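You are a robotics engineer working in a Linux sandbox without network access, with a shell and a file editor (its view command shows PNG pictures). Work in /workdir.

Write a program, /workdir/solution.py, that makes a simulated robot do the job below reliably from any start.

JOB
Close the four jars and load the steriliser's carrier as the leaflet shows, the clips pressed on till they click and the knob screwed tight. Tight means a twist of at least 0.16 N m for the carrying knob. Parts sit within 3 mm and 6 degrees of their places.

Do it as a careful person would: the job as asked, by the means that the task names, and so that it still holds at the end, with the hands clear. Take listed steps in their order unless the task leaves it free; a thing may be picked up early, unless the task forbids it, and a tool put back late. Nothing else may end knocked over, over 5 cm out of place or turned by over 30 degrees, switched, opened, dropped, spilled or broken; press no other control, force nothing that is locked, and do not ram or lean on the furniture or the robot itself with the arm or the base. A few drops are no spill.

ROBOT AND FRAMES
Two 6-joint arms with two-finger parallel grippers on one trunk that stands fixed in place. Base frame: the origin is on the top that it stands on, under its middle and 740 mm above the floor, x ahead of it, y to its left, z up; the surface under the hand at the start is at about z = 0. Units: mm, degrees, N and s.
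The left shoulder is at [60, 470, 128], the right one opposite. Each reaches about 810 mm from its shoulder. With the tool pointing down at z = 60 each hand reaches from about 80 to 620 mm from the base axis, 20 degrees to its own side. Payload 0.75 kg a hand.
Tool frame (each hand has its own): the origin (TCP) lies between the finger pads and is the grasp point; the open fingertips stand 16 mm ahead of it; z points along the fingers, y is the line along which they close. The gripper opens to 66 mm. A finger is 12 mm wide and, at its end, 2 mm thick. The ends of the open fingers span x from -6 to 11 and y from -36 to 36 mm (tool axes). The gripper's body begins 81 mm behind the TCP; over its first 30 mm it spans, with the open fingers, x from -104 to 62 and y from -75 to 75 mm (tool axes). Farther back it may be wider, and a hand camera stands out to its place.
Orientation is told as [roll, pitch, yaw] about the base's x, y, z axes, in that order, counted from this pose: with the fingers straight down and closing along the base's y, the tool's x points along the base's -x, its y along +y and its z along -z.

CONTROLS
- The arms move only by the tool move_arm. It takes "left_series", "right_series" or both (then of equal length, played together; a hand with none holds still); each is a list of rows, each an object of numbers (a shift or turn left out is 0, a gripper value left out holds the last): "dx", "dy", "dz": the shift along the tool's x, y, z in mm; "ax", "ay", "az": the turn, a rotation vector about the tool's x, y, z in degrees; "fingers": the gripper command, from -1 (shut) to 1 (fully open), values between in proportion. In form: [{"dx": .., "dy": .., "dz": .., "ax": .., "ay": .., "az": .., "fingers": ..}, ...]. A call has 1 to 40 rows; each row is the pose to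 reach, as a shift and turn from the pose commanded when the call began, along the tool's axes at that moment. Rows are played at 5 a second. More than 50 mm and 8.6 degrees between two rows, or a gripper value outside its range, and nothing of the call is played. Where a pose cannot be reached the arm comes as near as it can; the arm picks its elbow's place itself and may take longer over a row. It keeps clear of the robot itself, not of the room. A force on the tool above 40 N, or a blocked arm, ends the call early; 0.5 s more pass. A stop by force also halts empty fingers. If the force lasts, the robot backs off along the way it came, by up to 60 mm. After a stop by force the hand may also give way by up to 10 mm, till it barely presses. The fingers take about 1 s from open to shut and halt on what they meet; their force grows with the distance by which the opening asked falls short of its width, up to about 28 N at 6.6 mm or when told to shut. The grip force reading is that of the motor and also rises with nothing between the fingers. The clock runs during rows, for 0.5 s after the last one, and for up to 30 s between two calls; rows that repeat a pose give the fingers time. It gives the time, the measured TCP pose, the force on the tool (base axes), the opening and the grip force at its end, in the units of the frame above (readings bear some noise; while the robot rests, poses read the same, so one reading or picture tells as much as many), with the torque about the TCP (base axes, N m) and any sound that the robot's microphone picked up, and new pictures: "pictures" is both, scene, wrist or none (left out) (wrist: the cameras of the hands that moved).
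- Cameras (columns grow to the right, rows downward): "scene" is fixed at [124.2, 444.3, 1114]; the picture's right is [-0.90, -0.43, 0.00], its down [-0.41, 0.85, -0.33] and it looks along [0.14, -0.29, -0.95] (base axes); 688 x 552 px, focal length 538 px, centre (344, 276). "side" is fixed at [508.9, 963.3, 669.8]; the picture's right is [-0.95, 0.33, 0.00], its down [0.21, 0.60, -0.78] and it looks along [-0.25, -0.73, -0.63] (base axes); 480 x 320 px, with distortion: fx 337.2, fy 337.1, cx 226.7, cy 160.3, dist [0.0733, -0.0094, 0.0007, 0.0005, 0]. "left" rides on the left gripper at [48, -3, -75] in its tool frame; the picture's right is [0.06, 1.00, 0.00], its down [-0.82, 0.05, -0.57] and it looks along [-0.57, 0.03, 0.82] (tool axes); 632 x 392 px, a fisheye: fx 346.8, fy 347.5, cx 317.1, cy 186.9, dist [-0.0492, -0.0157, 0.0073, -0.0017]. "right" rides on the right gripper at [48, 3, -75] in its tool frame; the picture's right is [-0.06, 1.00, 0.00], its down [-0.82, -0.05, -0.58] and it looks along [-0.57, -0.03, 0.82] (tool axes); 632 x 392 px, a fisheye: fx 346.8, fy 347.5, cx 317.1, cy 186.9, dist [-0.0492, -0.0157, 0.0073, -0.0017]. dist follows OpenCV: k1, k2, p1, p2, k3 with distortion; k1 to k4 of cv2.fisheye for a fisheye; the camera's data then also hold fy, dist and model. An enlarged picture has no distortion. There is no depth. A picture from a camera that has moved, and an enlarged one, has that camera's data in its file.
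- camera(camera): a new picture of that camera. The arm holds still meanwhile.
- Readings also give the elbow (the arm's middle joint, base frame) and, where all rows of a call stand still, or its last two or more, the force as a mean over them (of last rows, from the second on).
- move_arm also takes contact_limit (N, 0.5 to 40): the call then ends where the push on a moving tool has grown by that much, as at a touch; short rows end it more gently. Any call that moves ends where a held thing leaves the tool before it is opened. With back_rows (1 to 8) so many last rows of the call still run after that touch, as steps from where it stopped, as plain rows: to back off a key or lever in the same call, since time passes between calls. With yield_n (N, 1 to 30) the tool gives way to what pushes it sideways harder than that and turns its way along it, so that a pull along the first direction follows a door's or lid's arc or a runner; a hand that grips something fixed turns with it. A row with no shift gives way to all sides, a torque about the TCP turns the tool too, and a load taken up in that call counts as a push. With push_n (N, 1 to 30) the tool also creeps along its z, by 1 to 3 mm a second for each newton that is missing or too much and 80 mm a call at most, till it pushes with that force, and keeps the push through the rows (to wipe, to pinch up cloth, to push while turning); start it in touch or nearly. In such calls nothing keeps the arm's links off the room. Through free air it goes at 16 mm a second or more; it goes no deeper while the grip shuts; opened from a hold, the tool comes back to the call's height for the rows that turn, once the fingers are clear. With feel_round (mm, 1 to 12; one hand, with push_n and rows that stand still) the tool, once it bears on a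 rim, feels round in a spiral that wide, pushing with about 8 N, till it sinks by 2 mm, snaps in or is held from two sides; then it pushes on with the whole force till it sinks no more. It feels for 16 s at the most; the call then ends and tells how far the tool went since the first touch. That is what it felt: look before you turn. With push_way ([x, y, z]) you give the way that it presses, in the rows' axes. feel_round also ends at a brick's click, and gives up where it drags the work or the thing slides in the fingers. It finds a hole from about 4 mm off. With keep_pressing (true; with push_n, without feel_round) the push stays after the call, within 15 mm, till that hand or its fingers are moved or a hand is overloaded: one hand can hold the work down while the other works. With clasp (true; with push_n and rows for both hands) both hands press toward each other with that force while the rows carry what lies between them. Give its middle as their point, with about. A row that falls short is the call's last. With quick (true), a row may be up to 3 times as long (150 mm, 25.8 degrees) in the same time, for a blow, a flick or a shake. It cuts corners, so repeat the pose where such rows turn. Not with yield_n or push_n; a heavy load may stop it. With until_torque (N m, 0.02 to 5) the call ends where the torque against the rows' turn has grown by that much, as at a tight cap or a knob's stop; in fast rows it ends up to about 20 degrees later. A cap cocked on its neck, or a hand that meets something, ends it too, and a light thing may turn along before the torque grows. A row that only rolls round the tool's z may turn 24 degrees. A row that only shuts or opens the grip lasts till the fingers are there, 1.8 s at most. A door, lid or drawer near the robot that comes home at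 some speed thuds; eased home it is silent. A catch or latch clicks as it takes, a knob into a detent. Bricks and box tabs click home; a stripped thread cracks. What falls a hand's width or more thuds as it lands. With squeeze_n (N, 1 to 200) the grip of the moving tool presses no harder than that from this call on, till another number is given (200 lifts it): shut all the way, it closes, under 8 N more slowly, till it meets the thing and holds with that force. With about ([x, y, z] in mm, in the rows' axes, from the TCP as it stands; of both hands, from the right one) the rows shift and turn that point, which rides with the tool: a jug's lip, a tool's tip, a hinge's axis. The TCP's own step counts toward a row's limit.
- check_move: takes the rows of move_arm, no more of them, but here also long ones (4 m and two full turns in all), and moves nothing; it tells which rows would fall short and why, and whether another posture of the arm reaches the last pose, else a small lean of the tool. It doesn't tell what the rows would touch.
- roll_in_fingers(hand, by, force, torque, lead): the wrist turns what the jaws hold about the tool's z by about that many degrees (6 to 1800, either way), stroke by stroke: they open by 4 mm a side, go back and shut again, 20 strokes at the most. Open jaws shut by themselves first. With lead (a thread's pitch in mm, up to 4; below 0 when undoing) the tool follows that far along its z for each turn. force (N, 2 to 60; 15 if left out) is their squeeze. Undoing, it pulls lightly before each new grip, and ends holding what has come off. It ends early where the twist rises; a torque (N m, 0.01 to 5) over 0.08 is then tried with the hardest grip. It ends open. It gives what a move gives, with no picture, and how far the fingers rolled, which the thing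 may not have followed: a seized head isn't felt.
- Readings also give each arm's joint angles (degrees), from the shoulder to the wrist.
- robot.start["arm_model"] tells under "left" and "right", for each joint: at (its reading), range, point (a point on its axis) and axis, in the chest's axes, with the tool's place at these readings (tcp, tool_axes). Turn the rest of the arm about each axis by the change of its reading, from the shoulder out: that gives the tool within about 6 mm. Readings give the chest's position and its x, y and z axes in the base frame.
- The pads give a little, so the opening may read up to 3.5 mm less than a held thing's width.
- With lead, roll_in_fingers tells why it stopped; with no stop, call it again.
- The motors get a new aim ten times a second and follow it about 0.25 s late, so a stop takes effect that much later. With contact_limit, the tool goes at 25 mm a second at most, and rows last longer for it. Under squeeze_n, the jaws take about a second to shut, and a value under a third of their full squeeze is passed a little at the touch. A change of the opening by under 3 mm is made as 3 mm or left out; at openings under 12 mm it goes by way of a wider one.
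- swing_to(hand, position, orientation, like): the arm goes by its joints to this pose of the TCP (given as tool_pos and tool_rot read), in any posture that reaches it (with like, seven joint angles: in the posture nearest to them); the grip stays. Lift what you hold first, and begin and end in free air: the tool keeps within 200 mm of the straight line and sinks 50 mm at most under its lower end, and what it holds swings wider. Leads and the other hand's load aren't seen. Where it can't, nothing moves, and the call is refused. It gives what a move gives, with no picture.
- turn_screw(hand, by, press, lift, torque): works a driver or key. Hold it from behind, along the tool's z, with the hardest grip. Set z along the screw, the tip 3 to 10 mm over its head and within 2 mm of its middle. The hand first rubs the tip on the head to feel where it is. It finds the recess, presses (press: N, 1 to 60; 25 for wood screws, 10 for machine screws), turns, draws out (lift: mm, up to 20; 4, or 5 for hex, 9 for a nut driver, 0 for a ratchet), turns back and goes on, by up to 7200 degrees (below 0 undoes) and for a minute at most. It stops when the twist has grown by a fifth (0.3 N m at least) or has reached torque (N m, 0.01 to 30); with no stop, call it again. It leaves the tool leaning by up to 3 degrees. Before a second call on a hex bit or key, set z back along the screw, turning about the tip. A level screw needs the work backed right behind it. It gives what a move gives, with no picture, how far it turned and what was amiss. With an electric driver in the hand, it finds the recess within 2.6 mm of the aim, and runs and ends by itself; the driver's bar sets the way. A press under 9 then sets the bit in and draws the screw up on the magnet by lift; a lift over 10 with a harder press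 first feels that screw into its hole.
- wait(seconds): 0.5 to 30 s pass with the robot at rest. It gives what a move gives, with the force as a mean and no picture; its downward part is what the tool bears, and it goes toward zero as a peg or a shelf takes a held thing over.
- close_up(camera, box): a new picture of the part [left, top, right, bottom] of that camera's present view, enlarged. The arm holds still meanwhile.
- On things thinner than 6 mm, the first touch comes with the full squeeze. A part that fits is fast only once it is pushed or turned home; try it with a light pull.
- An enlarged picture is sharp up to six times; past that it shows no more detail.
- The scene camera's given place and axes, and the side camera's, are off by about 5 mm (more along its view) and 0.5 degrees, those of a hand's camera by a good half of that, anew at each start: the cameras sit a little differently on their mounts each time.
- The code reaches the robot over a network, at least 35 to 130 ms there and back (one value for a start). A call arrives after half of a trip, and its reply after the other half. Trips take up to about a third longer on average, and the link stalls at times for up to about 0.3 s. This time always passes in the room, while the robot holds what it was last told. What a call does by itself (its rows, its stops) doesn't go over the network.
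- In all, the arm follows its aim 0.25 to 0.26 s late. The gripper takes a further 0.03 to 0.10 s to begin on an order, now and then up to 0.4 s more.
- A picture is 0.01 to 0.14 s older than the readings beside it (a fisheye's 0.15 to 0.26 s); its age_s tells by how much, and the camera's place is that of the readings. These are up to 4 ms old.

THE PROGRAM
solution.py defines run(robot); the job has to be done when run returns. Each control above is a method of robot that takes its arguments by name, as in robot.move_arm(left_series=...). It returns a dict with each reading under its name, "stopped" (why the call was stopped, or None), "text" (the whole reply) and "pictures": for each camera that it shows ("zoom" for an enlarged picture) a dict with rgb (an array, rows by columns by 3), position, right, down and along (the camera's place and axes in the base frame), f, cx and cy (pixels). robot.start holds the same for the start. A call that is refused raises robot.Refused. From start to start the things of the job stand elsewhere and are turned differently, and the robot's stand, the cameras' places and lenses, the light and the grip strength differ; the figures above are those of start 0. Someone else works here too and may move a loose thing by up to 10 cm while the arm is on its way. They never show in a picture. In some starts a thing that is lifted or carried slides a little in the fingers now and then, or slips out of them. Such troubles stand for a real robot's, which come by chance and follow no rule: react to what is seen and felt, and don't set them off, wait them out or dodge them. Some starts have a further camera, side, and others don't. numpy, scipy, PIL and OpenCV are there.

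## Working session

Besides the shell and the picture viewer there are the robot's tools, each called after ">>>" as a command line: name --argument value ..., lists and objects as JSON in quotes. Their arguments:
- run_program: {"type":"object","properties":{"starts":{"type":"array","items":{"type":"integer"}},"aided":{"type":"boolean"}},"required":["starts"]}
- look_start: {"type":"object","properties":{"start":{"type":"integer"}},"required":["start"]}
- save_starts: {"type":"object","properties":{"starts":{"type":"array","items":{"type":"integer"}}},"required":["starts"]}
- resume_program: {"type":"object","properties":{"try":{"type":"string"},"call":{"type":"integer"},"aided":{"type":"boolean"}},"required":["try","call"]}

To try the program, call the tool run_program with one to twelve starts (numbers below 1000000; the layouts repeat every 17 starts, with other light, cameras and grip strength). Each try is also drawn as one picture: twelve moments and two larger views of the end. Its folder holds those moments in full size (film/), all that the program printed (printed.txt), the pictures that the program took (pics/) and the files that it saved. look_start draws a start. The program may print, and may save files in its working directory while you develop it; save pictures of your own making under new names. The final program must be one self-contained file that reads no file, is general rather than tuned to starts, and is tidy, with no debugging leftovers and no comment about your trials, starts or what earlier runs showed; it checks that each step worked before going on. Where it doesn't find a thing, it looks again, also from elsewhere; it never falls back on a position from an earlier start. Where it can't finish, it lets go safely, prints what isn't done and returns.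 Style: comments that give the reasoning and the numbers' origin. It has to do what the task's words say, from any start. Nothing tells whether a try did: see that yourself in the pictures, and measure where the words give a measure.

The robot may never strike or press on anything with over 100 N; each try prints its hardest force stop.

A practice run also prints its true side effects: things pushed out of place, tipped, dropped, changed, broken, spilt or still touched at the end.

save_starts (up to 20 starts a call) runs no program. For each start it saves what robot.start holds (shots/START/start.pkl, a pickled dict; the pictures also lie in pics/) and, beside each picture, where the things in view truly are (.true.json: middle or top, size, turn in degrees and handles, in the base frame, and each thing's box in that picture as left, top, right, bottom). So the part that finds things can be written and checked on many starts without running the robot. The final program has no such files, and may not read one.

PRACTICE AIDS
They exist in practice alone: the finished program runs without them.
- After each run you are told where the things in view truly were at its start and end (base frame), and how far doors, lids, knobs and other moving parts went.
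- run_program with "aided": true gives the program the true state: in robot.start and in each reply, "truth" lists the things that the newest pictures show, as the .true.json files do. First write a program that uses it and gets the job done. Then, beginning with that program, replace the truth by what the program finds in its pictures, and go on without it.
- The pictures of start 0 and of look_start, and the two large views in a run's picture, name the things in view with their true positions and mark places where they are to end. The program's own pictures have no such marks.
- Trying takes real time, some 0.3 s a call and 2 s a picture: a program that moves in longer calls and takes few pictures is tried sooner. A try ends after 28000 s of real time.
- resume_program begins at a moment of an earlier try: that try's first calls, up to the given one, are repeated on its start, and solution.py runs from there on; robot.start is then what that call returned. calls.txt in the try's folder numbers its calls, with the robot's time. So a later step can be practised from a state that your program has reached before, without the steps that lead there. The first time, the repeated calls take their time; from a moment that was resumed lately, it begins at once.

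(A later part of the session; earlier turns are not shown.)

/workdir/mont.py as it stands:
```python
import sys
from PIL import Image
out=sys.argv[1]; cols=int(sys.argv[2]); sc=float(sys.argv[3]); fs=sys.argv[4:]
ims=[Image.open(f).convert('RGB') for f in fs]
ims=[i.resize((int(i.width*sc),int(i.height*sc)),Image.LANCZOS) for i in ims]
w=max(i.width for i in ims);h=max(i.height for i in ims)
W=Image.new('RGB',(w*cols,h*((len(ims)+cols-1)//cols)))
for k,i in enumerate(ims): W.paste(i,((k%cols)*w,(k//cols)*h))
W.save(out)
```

```bash
cd /workdir/runs/028_start19; cat out.txt | cut -c1-300 | grep -v "settle"; python3 ../../mont.py /tmp/m.png 6 0.5 $(ls v*.jpg | head -18)
```

```text
[625] plan [('right', 0, 0, [401.0, -57.0])] 1.25 2
[628] measure knob moved [ 0.09  0.22  1.09 -0.02 -0.23 -0.83] score 0.74 seen 1.00
[632] gripped 33.2 30.8 off [-0.23 -0.31 -0.36 -0.03  0.04 -0.12]
[633] in hand knob [ 0.12  0.28 -0.4   0.02 -0.2  -0.03] score 0.85 seen 0.54 change 0.21
[636] measure carrier moved [-0.37 -0.05 -0.23 -0.1   0.17  0.08] score 0.83 seen 0.25
[637] in hand knob [-0.21  0.19  0.05 -0.29 -0.55 -0.03] score 0.85 seen 0.54 change 0.06
[641] in hand knob [-0.29  0.21  0.32 -0.29 -0.23 -0.04] score 0.80 seen 0.54 change 0.11
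[641] joints [ 52.    42.42  35.1   -2.12 102.93  -7.28]
[642]   down 10 [ 0.16 -0.17 11.2 ] [15.4, 20.3, 5.6] None []
[643]   down 5 [0.42 0.29 8.92] [13.8, 19.7, 6.5] None []
[644] turn 959.2 [ 0.45 -0.07  8.92] q6 31.9 lag 0.5 33.0 [-6.5, -7.3, -13.2] [-0.15, -0.4, 0.06] ["right joints allow a turn about the tool's z of: [140.0, -200.0]"]
[645] turn 960.6 [ 0.45 -0.37  8.7 ] q6 72.0 lag 0.41 33.0 [-0.5, -2.0, -7.3] [0.1, -0.11, 0.07] ["right joints allow a turn about the tool's z of: [100.0, -240.0]"]
[647] back 964.1 [-0.65 -0.45 10.56] q6 -87.2 lag -0.12 48.2 [10.7, 13.7, 5.3] [-0.04, 0.07, 0.02] ["right joints allow a turn about the tool's z of: [260.0, -80.0]"]
[648] measure knob moved [-0.76 -0.2   0.28  0.19  0.31 -0.06] score 0.80 seen 1.00
[648] total 79.33310349507451 knob z 143.97348853810908
[649] shut 966.2 [ 0.15 -0.46 10.33] q6 -87.3 lag 0.02 33.7 [-4.3, -6.1, -5.2] [0.27, -0.31, 0.04] ["right joints allow a turn about the tool's z of: [260.0, -80.0]"]
[650] turn 968.0 [-0.15 -0.65 10.12] q6 -47.8 lag 0.49 33.7 [5.8, 7.2, 0.3] [0.07, -0.29, 0.01] ["right joints allow a turn about the tool's z of: [220.0, -120.0]"]
[651] turn 969.5 [-0.16 -0.86 10.01] q6 -7.9 lag 0.57 33.7 [-3.6, -4.4, -3.1] [0.11, -0.47, 0.08] ["right joints allow a turn about the tool's z of: [180.0, -160.0]"]
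[652] turn 971.1 [-0.35 -0.67  9.8 ] q6 32.5 lag 0.22 33.7 [-3.7, -4.3, -1.6] [-0.06, -0.28, 0.06] ["right joints allow a turn about the tool's z of: [140.0, -200.0]"]
[653] turn 972.5 [-0.46 -0.46  9.5 ] q6 72.3 lag 0.4 33.7 [9.5, 12.4, 3.1] [-0.34, 0.15, 0.05] ["right joints allow a turn about the tool's z of: [100.0, -240.0]"]
[655] back 975.9 [-1.05 -1.05 11.04] q6 -86.7 lag -0.62 47.7 [7.1, 8.2, 2.7] [-0.15, 0.15, -0.02] ["right joints allow a turn about the tool's z of: [260.0, -80.0]"]
[656] measure knob moved [ 0.37  0.17 -0.89  0.02  0.07 -0.53] score 0.79 seen 0.91
[656] total 238.95027346609953 knob z 143.08822343726263
[657] shut 978.1 [ 0.15 -0.46 10.43] q6 -87.2 lag -0.09 34.0 [-6.2, -6.4, -4.4] [0.11, -0.13, 0.0] ["right joints allow a turn about the tool's z of: [260.0, -80.0]"]
[658] turn 980.0 [ 0.05 -0.56 10.22] q6 -47.8 lag 0.5 34.0 [-0.6, -1.9, -3.0] [-0.05, -0.4, 0.05] ["right joints allow a turn about the tool's z of: [220.0, -120.0]"]
[659] turn 981.4 [-0.16 -0.56 10.11] q6 -7.8 lag 0.55 33.9 [-10.4, -13.8, -7.7] [0.07, -0.56, 0.05] ["right joints allow a turn about the tool's z of: [180.0, -160.0]"]
[660] turn 982.8 [-0.35 -0.46  9.91] q6 32.3 lag 0.42 33.9 [-10.2, -13.4, -8.9] [0.12, -0.36, 0.04] ["right joints allow a turn about the tool's z of: [140.0, -200.0]"]
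[661] turn 984.2 [-0.35 -0.37  9.72] q6 72.3 lag 0.45 33.9 [5.9, 7.4, 0.1] [-0.3, 0.12, 0.05] ["right joints allow a turn about the tool's z of: [100.0, -240.0]"]
[663] back 987.5 [-1.25 -0.86  8.34] q6 -86.8 lag -0.46 47.9 [8.4, 10.7, 2.3] [-0.21, 0.17, 0.0] ["right joints allow a turn about the tool's z of: [260.0, -80.0]"]
[664] measure knob moved [-0.21  0.44 -0.42  0.15  0.04 -0.02] score 0.81 seen 0.89
[664] total 398.41621519863327 knob z 142.66992236779012
[665] shut 989.9 [-0.25  0.04  8.44] q6 -87.4 lag 0.06 33.5 [1.2, 2.3, 0.3] [0.06, 0.1, 0.01] ["right joints allow a turn about the tool's z of: [260.0, -80.0]"]
[666] turn 991.7 [0.05 0.24 8.23] q6 -47.7 lag 0.45 33.5 [2.0, 4.2, 0.5] [-0.11, 0.08, 0.01] ["right joints allow a turn about the tool's z of: [220.0, -120.0]"]
[667] turn 993.1 [0.25 0.04 8.21] q6 -7.7 lag 0.43 33.5 [-2.7, -3.0, -4.7] [0.01, -0.53, 0.08] ["right joints allow a turn about the tool's z of: [180.0, -160.0]"]
[668] turn 994.5 [ 0.35 -0.26  8.11] q6 32.2 lag 0.54 33.5 [-6.3, -9.1, -8.9] [0.04, -0.4, 0.08] ["right joints allow a turn about the tool's z of: [140.0, -200.0]"]
[669] turn 995.9 [ 0.35 -0.66  8.11] q6 72.1 lag 0.59 33.5 [-7.5, -11.0, -11.5] [0.16, -0.38, 0.07] ["right joints allow a turn about the tool's z of: [100.0, -240.0]"]
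[671] back 999.4 [-0.35 -1.46 11.33] q6 -87.0 lag -0.25 48.4 [-6.8, -8.5, -5.3] [0.24, -0.11, -0.01] ["right joints allow a turn about the tool's z of: [260.0, -80.0]"]
[672] measure knob moved [ 0.04 -0.61  0.07 -0.09  0.24 -0.63] score 0.82 seen 0.96
[672] total 557.8859216718209 knob z 142.7413422402328
[673] shut 1001.5 [ 0.36 -0.67 12.01] q6 -87.0 lag -0.26 34.6 [-10.3, -14.0, -5.5] [0.22, -0.24, -0.07] ["right joints allow a turn about the tool's z of: [260.0, -80.0]"]
[674] turn 1003.3 [ 0.05 -0.86 11.82] q6 -47.8 lag 0.53 34.6 [10.9, 13.7, 7.3] [-0.06, 0.01, 0.03] ["right joints allow a turn about the tool's z of: [220.0, -120.0]"]
[675] turn 1004.7 [-0.46 -0.94 11.82] q6 -7.7 lag 0.45 34.6 [-3.5, -4.9, -2.5] [0.08, -0.32, 0.04] ["right joints allow a turn about the tool's z of: [180.0, -160.0]"]
[676] turn 1006.1 [-0.76 -0.66 11.82] q6 32.2 lag 0.51 34.6 [-5.8, -8.0, -3.6] [-0.14, -0.21, 0.02] ["right joints allow a turn about the tool's z of: [140.0, -200.0]"]
[677] turn 1007.5 [-0.86 -0.06 11.72] q6 72.4 lag 0.29 34.6 [-5.7, -7.3, -3.0] [-0.03, -0.19, 0.02] ["right joints allow a turn about the tool's z of: [100.0, -240.0]"]
[679] back 1010.9 [-1.36 -0.85 10.04] q6 -86.9 lag -0.38 47.6 [7.4, 9.0, 2.6] [-0.17, 0.17, 0.01] ["right joints allow a turn about the tool's z of: [260.0, -80.0]"]
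[680] measure knob moved [-0.13  0.52 -1.09  0.14 -0.01 -0.41] score 0.80 seen 0.91
[680] total 717.3420219176302 knob z 141.65303380532504
[681] shut 1013.2 [ 0.05 -0.55  9.14] q6 -87.1 lag -0.21 34.2 [-8.8, -10.6, -8.3] [0.16, -0.19, -0.01] ["right joints allow a turn about the tool's z of: [260.0, -80.0]"]
[682] turn 1015.6 [ 0.05 -0.45  8.74] q6 -47.7 lag 0.41 33.7 [-2.0, -1.7, -7.5] [0.18, -0.23, 0.08] ["right joints allow a turn about the tool's z of: [220.0, -120.0]"]
[683] turn 1017.0 [-0.05 -0.47  8.61] q6 -8.0 lag 0.67 33.7 [5.0, 8.2, 0.0] [-0.16, -0.17, 0.05] ["right joints allow a turn about the tool's z of: [180.0, -160.0]"]
[684] turn 1018.3 [-0.15 -0.37  8.4 ] q6 32.1 lag 0.62 33.7 [4.7, 8.0, -0.1] [-0.45, 0.0, 0.03] ["right joints allow a turn about the tool's z of: [140.0, -200.0]"]
[685] turn 1019.7 [-0.25 -0.26  8.21] q6 72.0 lag 0.71 33.7 [9.1, 11.5, -0.5] [-0.38, 0.09, 0.02] ["right joints allow a turn about the tool's z of: [100.0, -240.0]"]
[687] back 1023.1 [-0.85 -1.16  9.91] q6 -87.0 lag -0.34 47.7 [1.5, 1.0, -2.2] [0.04, 0.07, 0.0] ["right joints allow a turn about the tool's z of: [260.0, -80.0]"]
[688] measure knob moved [ 0.11 -0.9  -0.55 -0.18  0.1   0.3 ] score 0.82 seen 0.95
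[688] total 876.4205746218304 knob z 141.1004132393504
[689] shut 1025.3 [ 0.26 -0.46  9.94] q6 -87.0 lag -0.26 34.4 [-4.5, -6.5, -2.7] [0.14, -0.25, -0.03] ["right joints allow a turn about the tool's z of: [260.0, -80.0]"]
[690] turn 1027.1 [ 0.15 -0.46  9.83] q6 -47.8 lag 0.52 34.4 [2.9, 2.6, -0.1] [0.23, -0.32, 0.07] ["right joints allow a turn about the tool's z of: [220.0, -120.0]"]
[691] turn 1028.5 [-0.05 -0.46  9.72] q6 -7.8 lag 0.47 34.4 [-5.3, -4.5, -2.6] [0.19, -0.26, 0.11] ["right joints allow a turn about the tool's z of: [180.0, -160.0]"]
[692] turn 1029.9 [-0.15 -0.46  9.52] q6 32.1 lag 0.64 34.4 [12.3, 16.2, 7.6] [-0.37, 0.15, 0.07] ["right joints allow a turn about the tool's z of: [140.0, -200.0]"]
[693] turn 1031.3 [-0.26 -0.35  9.44] q6 72.2 lag 0.54 34.4 [-5.6, -7.6, -6.0] [0.07, -0.29, 0.05] ["right joints allow a turn about the tool's z of: [100.0, -240.0]"]
[695] back 1034.6 [-1.26 -1.34 11.75] q6 -87.0 lag -0.33 47.5 [-4.5, -5.3, -4.8] [0.15, -0.18, 0.02] ["right joints allow a turn about the tool's z of: [260.0, -80.0]"]
[696] measure knob moved [-0.29  0.38 -0.66 -0.15  0.02 -0.59] score 0.83 seen 0.94
[696] total 1035.6221693185096 knob z 140.44434277884798
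[697] shut 1037.0 [-0.06 -0.75 12.64] q6 -87.0 lag -0.29 34.6 [4.1, 4.8, -0.1] [-0.24, 0.16, -0.01] ["right joints allow a turn about the tool's z of: [260.0, -80.0]"]
[698] turn 1038.8 [-0.06 -0.75 12.53] q6 -47.7 lag 0.41 34.6 [6.7, 7.9, 2.1] [-0.12, -0.24, 0.02] ["right joints allow a turn about the tool's z of: [220.0, -120.0]"]
[699] turn 1040.3 [-0.16 -0.75 12.53] q6 -7.8 lag 0.46 34.6 [-1.3, -1.2, 0.6] [0.07, -0.32, 0.03] ["right joints allow a turn about the tool's z of: [180.0, -160.0]"]
[700] turn 1041.7 [-0.36 -0.74 12.43] q6 32.2 lag 0.54 34.6 [12.8, 16.1, 7.6] [-0.39, 0.0, 0.01] ["right joints allow a turn about the tool's z of: [140.0, -200.0]"]
[701] turn 1043.1 [-0.46 -0.55 12.44] q6 72.0 lag 0.66 34.6 [4.3, 6.1, 1.0] [-0.46, 0.13, -0.01] ["right joints allow a turn about the tool's z of: [100.0, -240.0]"]
[703] back 1046.6 [-0.56 -1.15 14.64] q6 -87.0 lag -0.29 47.6 [7.3, 9.9, 4.7] [-0.17, 0.13, -0.04] ["right joints allow a turn about the tool's z of: [260.0, -80.0]"]
[704] measure knob moved [ 0.25  0.2  -0.95 -0.13 -0.2  -0.55] score 0.83 seen 0.99
[704] total 1194.6744631174001 knob z 139.49592859746068
[705] shut 1048.6 [-0.06 -0.64 14.44] q6 -87.2 lag -0.09 34.6 [12.5, 16.4, 8.5] [-0.3, 0.17, -0.06] ["right joints allow a turn about the tool's z of: [260.0, -80.0]"]
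[706] turn 1050.8 [-0.06 -0.64 14.44] q6 -47.5 lag 0.2 34.6 [-3.0, -3.0, 0.2] [0.23, -0.28, 0.07] ["right joints allow a turn about the tool's z of: [220.0, -120.0]"]
[707] turn 1052.2 [-0.16 -0.64 14.43] q6 -7.7 lag 0.37 34.6 [2.4, 3.6, 1.5] [-0.16, -0.13, 0.05] ["right joints allow a turn about the tool's z of: [180.0, -160.0]"]
[708] turn 1053.5 [-0.16 -0.64 14.33] q6 32.3 lag 0.45 34.6 [11.4, 15.2, 9.8] [-0.4, 0.02, 0.05] ["right joints allow a turn about the tool's z of: [140.0, -200.0]"]
[709] turn 1054.9 [-0.36 -0.55 14.32] q6 72.2 lag 0.55 34.6 [-1.4, -1.2, 0.1] [-0.33, 0.11, 0.02] ["right joints allow a turn about the tool's z of: [100.0, -240.0]"]
[711] back 1058.3 [-1.16 -1.24 15.15] q6 -87.1 lag -0.21 47.6 [-3.1, -3.7, -3.0] [0.12, 0.0, 0.02] ["right joints allow a turn about the tool's z of: [260.0, -80.0]"]
[712] measure knob moved [-0.53 -0.79 -0.4  -0.12 -0.16  0.25] score 0.84 seen 1.00
[712] total 1354.035072470416 knob z 139.09640297602832
[713] shut 1060.5 [-0.36 -0.44 14.84] q6 -87.2 lag -0.13 34.6 [3.2, 3.4, 0.4] [0.1, 0.07, -0.01] ["right joints allow a turn about the tool's z of: [260.0, -80.0]"]
[714] turn 1062.3 [-0.16 -0.34 14.74] q6 -47.9 lag 0.57 34.6 [-0.8, -0.6, 0.2] [0.02, -0.03, 0.05] ["right joints allow a turn about the tool's z of: [220.0, -120.0]"]
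[715] turn 1063.7 [ 0.04 -0.35 14.74] q6 -7.9 lag 0.56 34.6 [-7.2, -10.3, -4.0] [0.12, -0.44, 0.03] ["right joints allow a turn about the tool's z of: [180.0, -160.0]"]
[716] turn 1065.4 [ 0.05 -0.46 14.63] q6 32.3 lag 0.38 34.6 [4.4, 5.9, 3.0] [-0.24, 0.12, 0.04] ["right joints allow a turn about the tool's z of: [140.0, -200.0]"]
[717] turn 1066.8 [ 0.05 -0.66 14.44] q6 72.1 lag 0.63 34.6 [11.5, 15.6, 9.4] [-0.39, 0.08, 0.03] ["right joints allow a turn about the tool's z of: [100.0, -240.0]"]
[719] back 1070.2 [-0.65 -1.65 14.05] q6 -87.1 lag -0.24 47.6 [-5.8, -7.9, -4.3] [0.23, -0.12, 0.02] ["right joints allow a turn about the tool's z of: [260.0, -80.0]"]
[720] measure knob moved [-0.01 -0.09 -0.33  0.04 -0.    0.26] score 0.82 seen 1.00
[720] total 1513.2780069250045 knob z 138.7691094070813
[721] shut 1072.4 [ 0.55 -1.25 13.04] q6 -87.2 lag -0.09 34.4 [5.2, 4.8, 0.3] [-0.09, -0.03, 0.0] ["right joints allow a turn about the tool's z of: [260.0, -80.0]"]
[722] turn 1074.2 [ 0.15 -1.45 12.85] q6 -47.8 lag 0.52 34.4 [0.3, 1.0, 0.0] [0.17, -0.42, 0.04] ["right joints allow a turn about the tool's z of: [220.0, -120.0]"]
[723] turn 1075.5 [-0.56 -1.15 12.71] q6 -7.7 lag 0.37 34.4 [-5.3, -5.7, -1.9] [0.01, -0.34, 0.01] ["right joints allow a turn about the tool's z of: [180.0, -160.0]"]
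[724] turn 1076.9 [-0.85 -0.66 12.62] q6 32.1 lag 0.63 34.4 [-11.7, -14.5, -5.3] [0.04, -0.28, 0.05] ["right joints allow a turn about the tool's z of: [140.0, -200.0]"]
[725] turn 1078.3 [-1.05 -0.06 12.63] q6 72.4 lag 0.29 34.4 [9.4, 11.3, 8.3] [-0.37, 0.2, 0.01] ["right joints allow a turn about the tool's z of: [100.0, -240.0]"]
[727] back 1081.7 [-0.95 -0.16 10.84] q6 -87.0 lag -0.28 47.5 [1.3, 0.7, -1.3] [0.17, -0.16, 0.02] ["right joints allow a turn about the tool's z of: [260.0, -80.0]"]
[728] measure knob moved [ 0.25  0.49 -0.7  -0.11 -0.06  0.74] score 0.83 seen 1.00
[728] total 1672.8892151090017 knob z 138.06875921516638
[729] shut 1083.7 [-0.25 -0.46 10.93] q6 -87.1 lag -0.22 34.4 [8.5, 10.8, 3.8] [-0.13, 0.25, 0.0] ["right joints allow a turn about the tool's z of: [260.0, -80.0]"]
[730] turn 1085.7 [-0.25 -0.35 10.84] q6 -47.8 lag 0.49 34.4 [-3.5, -3.6, -3.9] [0.26, -0.33, 0.03] ["right joints allow a turn about the tool's z of: [220.0, -120.0]"]
[731] turn 1087.1 [-0.15 -0.46 10.83] q6 -8.1 lag 0.77 34.4 [-2.2, -3.3, -1.4] [-0.02, -0.36, 0.05] ["right joints allow a turn about the tool's z of: [180.0, -160.0]"]
[732] turn 1088.5 [-0.15 -0.46 10.81] q6 32.1 lag 0.63 34.4 [-8.0, -10.5, -6.1] [0.01, -0.34, 0.04] ["right joints allow a turn about the tool's z of: [140.0, -200.0]"]
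[733] turn 1089.8 [-0.15 -0.56 10.62] q6 72.4 lag 0.27 34.4 [3.0, 3.3, -0.6] [-0.08, 0.06, 0.06] ["right joints allow a turn about the tool's z of: [100.0, -240.0]"]
[735] back 1093.2 [-0.65 -0.15 10.84] q6 -87.0 lag -0.26 47.5 [2.4, 1.9, -0.5] [0.09, -0.13, -0.01] ["right joints allow a turn about the tool's z of: [260.0, -80.0]"]
[736] measure knob moved [ 0.01  0.02 -0.53  0.05 -0.08  0.22] score 0.83 seen 1.00
[736] total 1832.4025832423883 knob z 137.53712442983698
[737] shut 1095.4 [-0.15 -0.66 11.62] q6 -87.3 lag -0.01 34.6 [-1.2, -2.3, 0.5] [0.05, 0.13, 0.01] ["right joints allow a turn about the tool's z of: [260.0, -80.0]"]
[738] turn 1097.2 [-0.05 -0.75 11.35] q6 -47.9 lag 0.63 34.6 [4.5, 6.8, 0.3] [0.22, -0.26, 0.03] ["right joints allow a turn about the tool's z of: [220.0, -120.0]"]
[739] turn 1098.6 [-0.16 -0.75 11.42] q6 -8.0 lag 0.66 34.6 [-6.7, -9.2, -6.2] [0.14, -0.31, 0.05] ["right joints allow a turn about the tool's z of: [180.0, -160.0]"]
[740] turn 1100.0 [-0.25 -0.85 11.25] q6 32.2 lag 0.5 34.6 [10.6, 13.2, 4.1] [-0.44, -0.04, 0.06] ["right joints allow a turn about the tool's z of: [140.0, -200.0]"]
[741] turn 1101.4 [-0.26 -0.75 11.13] q6 72.0 lag 0.67 34.6 [-1.1, -1.4, -1.1] [-0.16, -0.1, 0.03] ["right joints allow a turn about the tool's z of: [100.0, -240.0]"]
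[743] back 1104.8 [-0.75 -1.06 11.93] q6 -87.0 lag -0.31 47.6 [-8.6, -9.6, -4.8] [0.22, -0.14, -0.01] ["right joints allow a turn about the tool's z of: [260.0, -80.0]"]
[744] measure knob moved [ 0.06 -0.11  0.52 -0.02 -0.04 -0.56] score 0.82 seen 1.00
[744] total 1991.719972850043 knob z 138.06007794855898
[745] shut 1107.0 [-0.25 -0.55 11.95] q6 -87.2 lag -0.09 34.6 [-4.6, -5.1, -1.4] [0.08, -0.13, 0.01] ["right joints allow a turn about the tool's z of: [260.0, -80.0]"]
[746] turn 1108.8 [-0.25 -0.65 11.84] q6 -47.9 lag 0.61 34.6 [13.1, 17.2, 8.3] [-0.22, 0.17, 0.08] ["right joints allow a turn about the tool's z of: [220.0, -120.0]"]
[747] turn 1110.2 [-0.26 -0.56 11.82] q6 -8.0 lag 0.75 34.6 [-1.8, -3.8, -0.6] [0.04, -0.36, 0.09] ["right joints allow a turn about the tool's z of: [180.0, -160.0]"]
[748] turn 1111.5 [-0.36 -0.65 11.83] q6 32.5 lag 0.25 34.6 [6.9, 9.4, 1.9] [-0.29, 0.15, 0.02] ["right joints allow a turn about the tool's z of: [140.0, -200.0]"]
[749] turn 1112.9 [-0.86 -0.45 11.73] q6 71.1 lag 1.63 34.7 [-7.4, -11.3, -5.4] [0.06, -0.21, 0.25] ["right joints allow a turn about the tool's z of: [100.0, -240.0]"]
[751] back 1116.5 [-1.36 -1.45 10.13] q6 -86.8 lag -0.45 47.7 [-3.6, -3.7, -5.0] [0.1, -0.08, 0.01] ["right joints allow a turn about the tool's z of: [260.0, -80.0]"]
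[752] measure knob moved [ 0.18  0.06 -1.59 -0.13  0.09 -0.53] score 0.82 seen 0.95
[752] total 2150.001538404812 knob z 136.4721313773159
[753] shut 1118.7 [-0.35 -0.26 10.43] q6 -87.3 lag 0.05 34.7 [-6.8, -7.7, -5.2] [0.19, -0.22, -0.03] ["right joints allow a turn about the tool's z of: [260.0, -80.0]"]
[753] real time 426 cpu 5
```

```bash
cd /workdir; ls; ls src dev; wc -l src/*.py; cat mk.sh
```

```text
dev
mk.sh
mont.py
pics
runs
shots
solution.py
src
start0
dev:
d1.py
d2.py
d3.py
d4.py
dims.py
e1.py
e10.py
e11.py
e12.py
e13.py
e14.py
e15.py
e16.py
e17.py
e2.py
e3.py
e4.py
e5.py
e6.py
e7.py
e8.py
e9.py
k1.py
l1.py
lib.py
m1.py
p1.py
p2.py
q1.py
q2.py
q3.py
q4.py
q5.py
q6.py
rec.py
shp.py
t1.py
t10.py
t2.py
t3.py
t4.py
t5.py
t6.py
t7.py
t8.py
t9.py
v1.py
v2.py
v3.py
v4.py
v5.py
v6.py
v7.py
v8.py
v9.py
xbase.py
xedge.py

src:
a_geometry.py
b_camera.py
c_arm.py
d_room.py
e_edges.py
f_shapes.py
g_find.py
h_bench.py
i_plan.py
j_hands.py
k_job.py
  113 src/a_geometry.py
  103 src/b_camera.py
  314 src/c_arm.py
  140 src/d_room.py
  221 src/e_edges.py
   98 src/f_shapes.py
  179 src/g_find.py
  260 src/h_bench.py
  181 src/i_plan.py
  184 src/j_hands.py
   87 src/k_job.py
 1880 total
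#!/bin/bash
cd /workdir; cat src/[a-z]_*.py "$@" dev/rec.py > solution.py; python3 -c "import ast;ast.parse(open('solution.py').read())"
```

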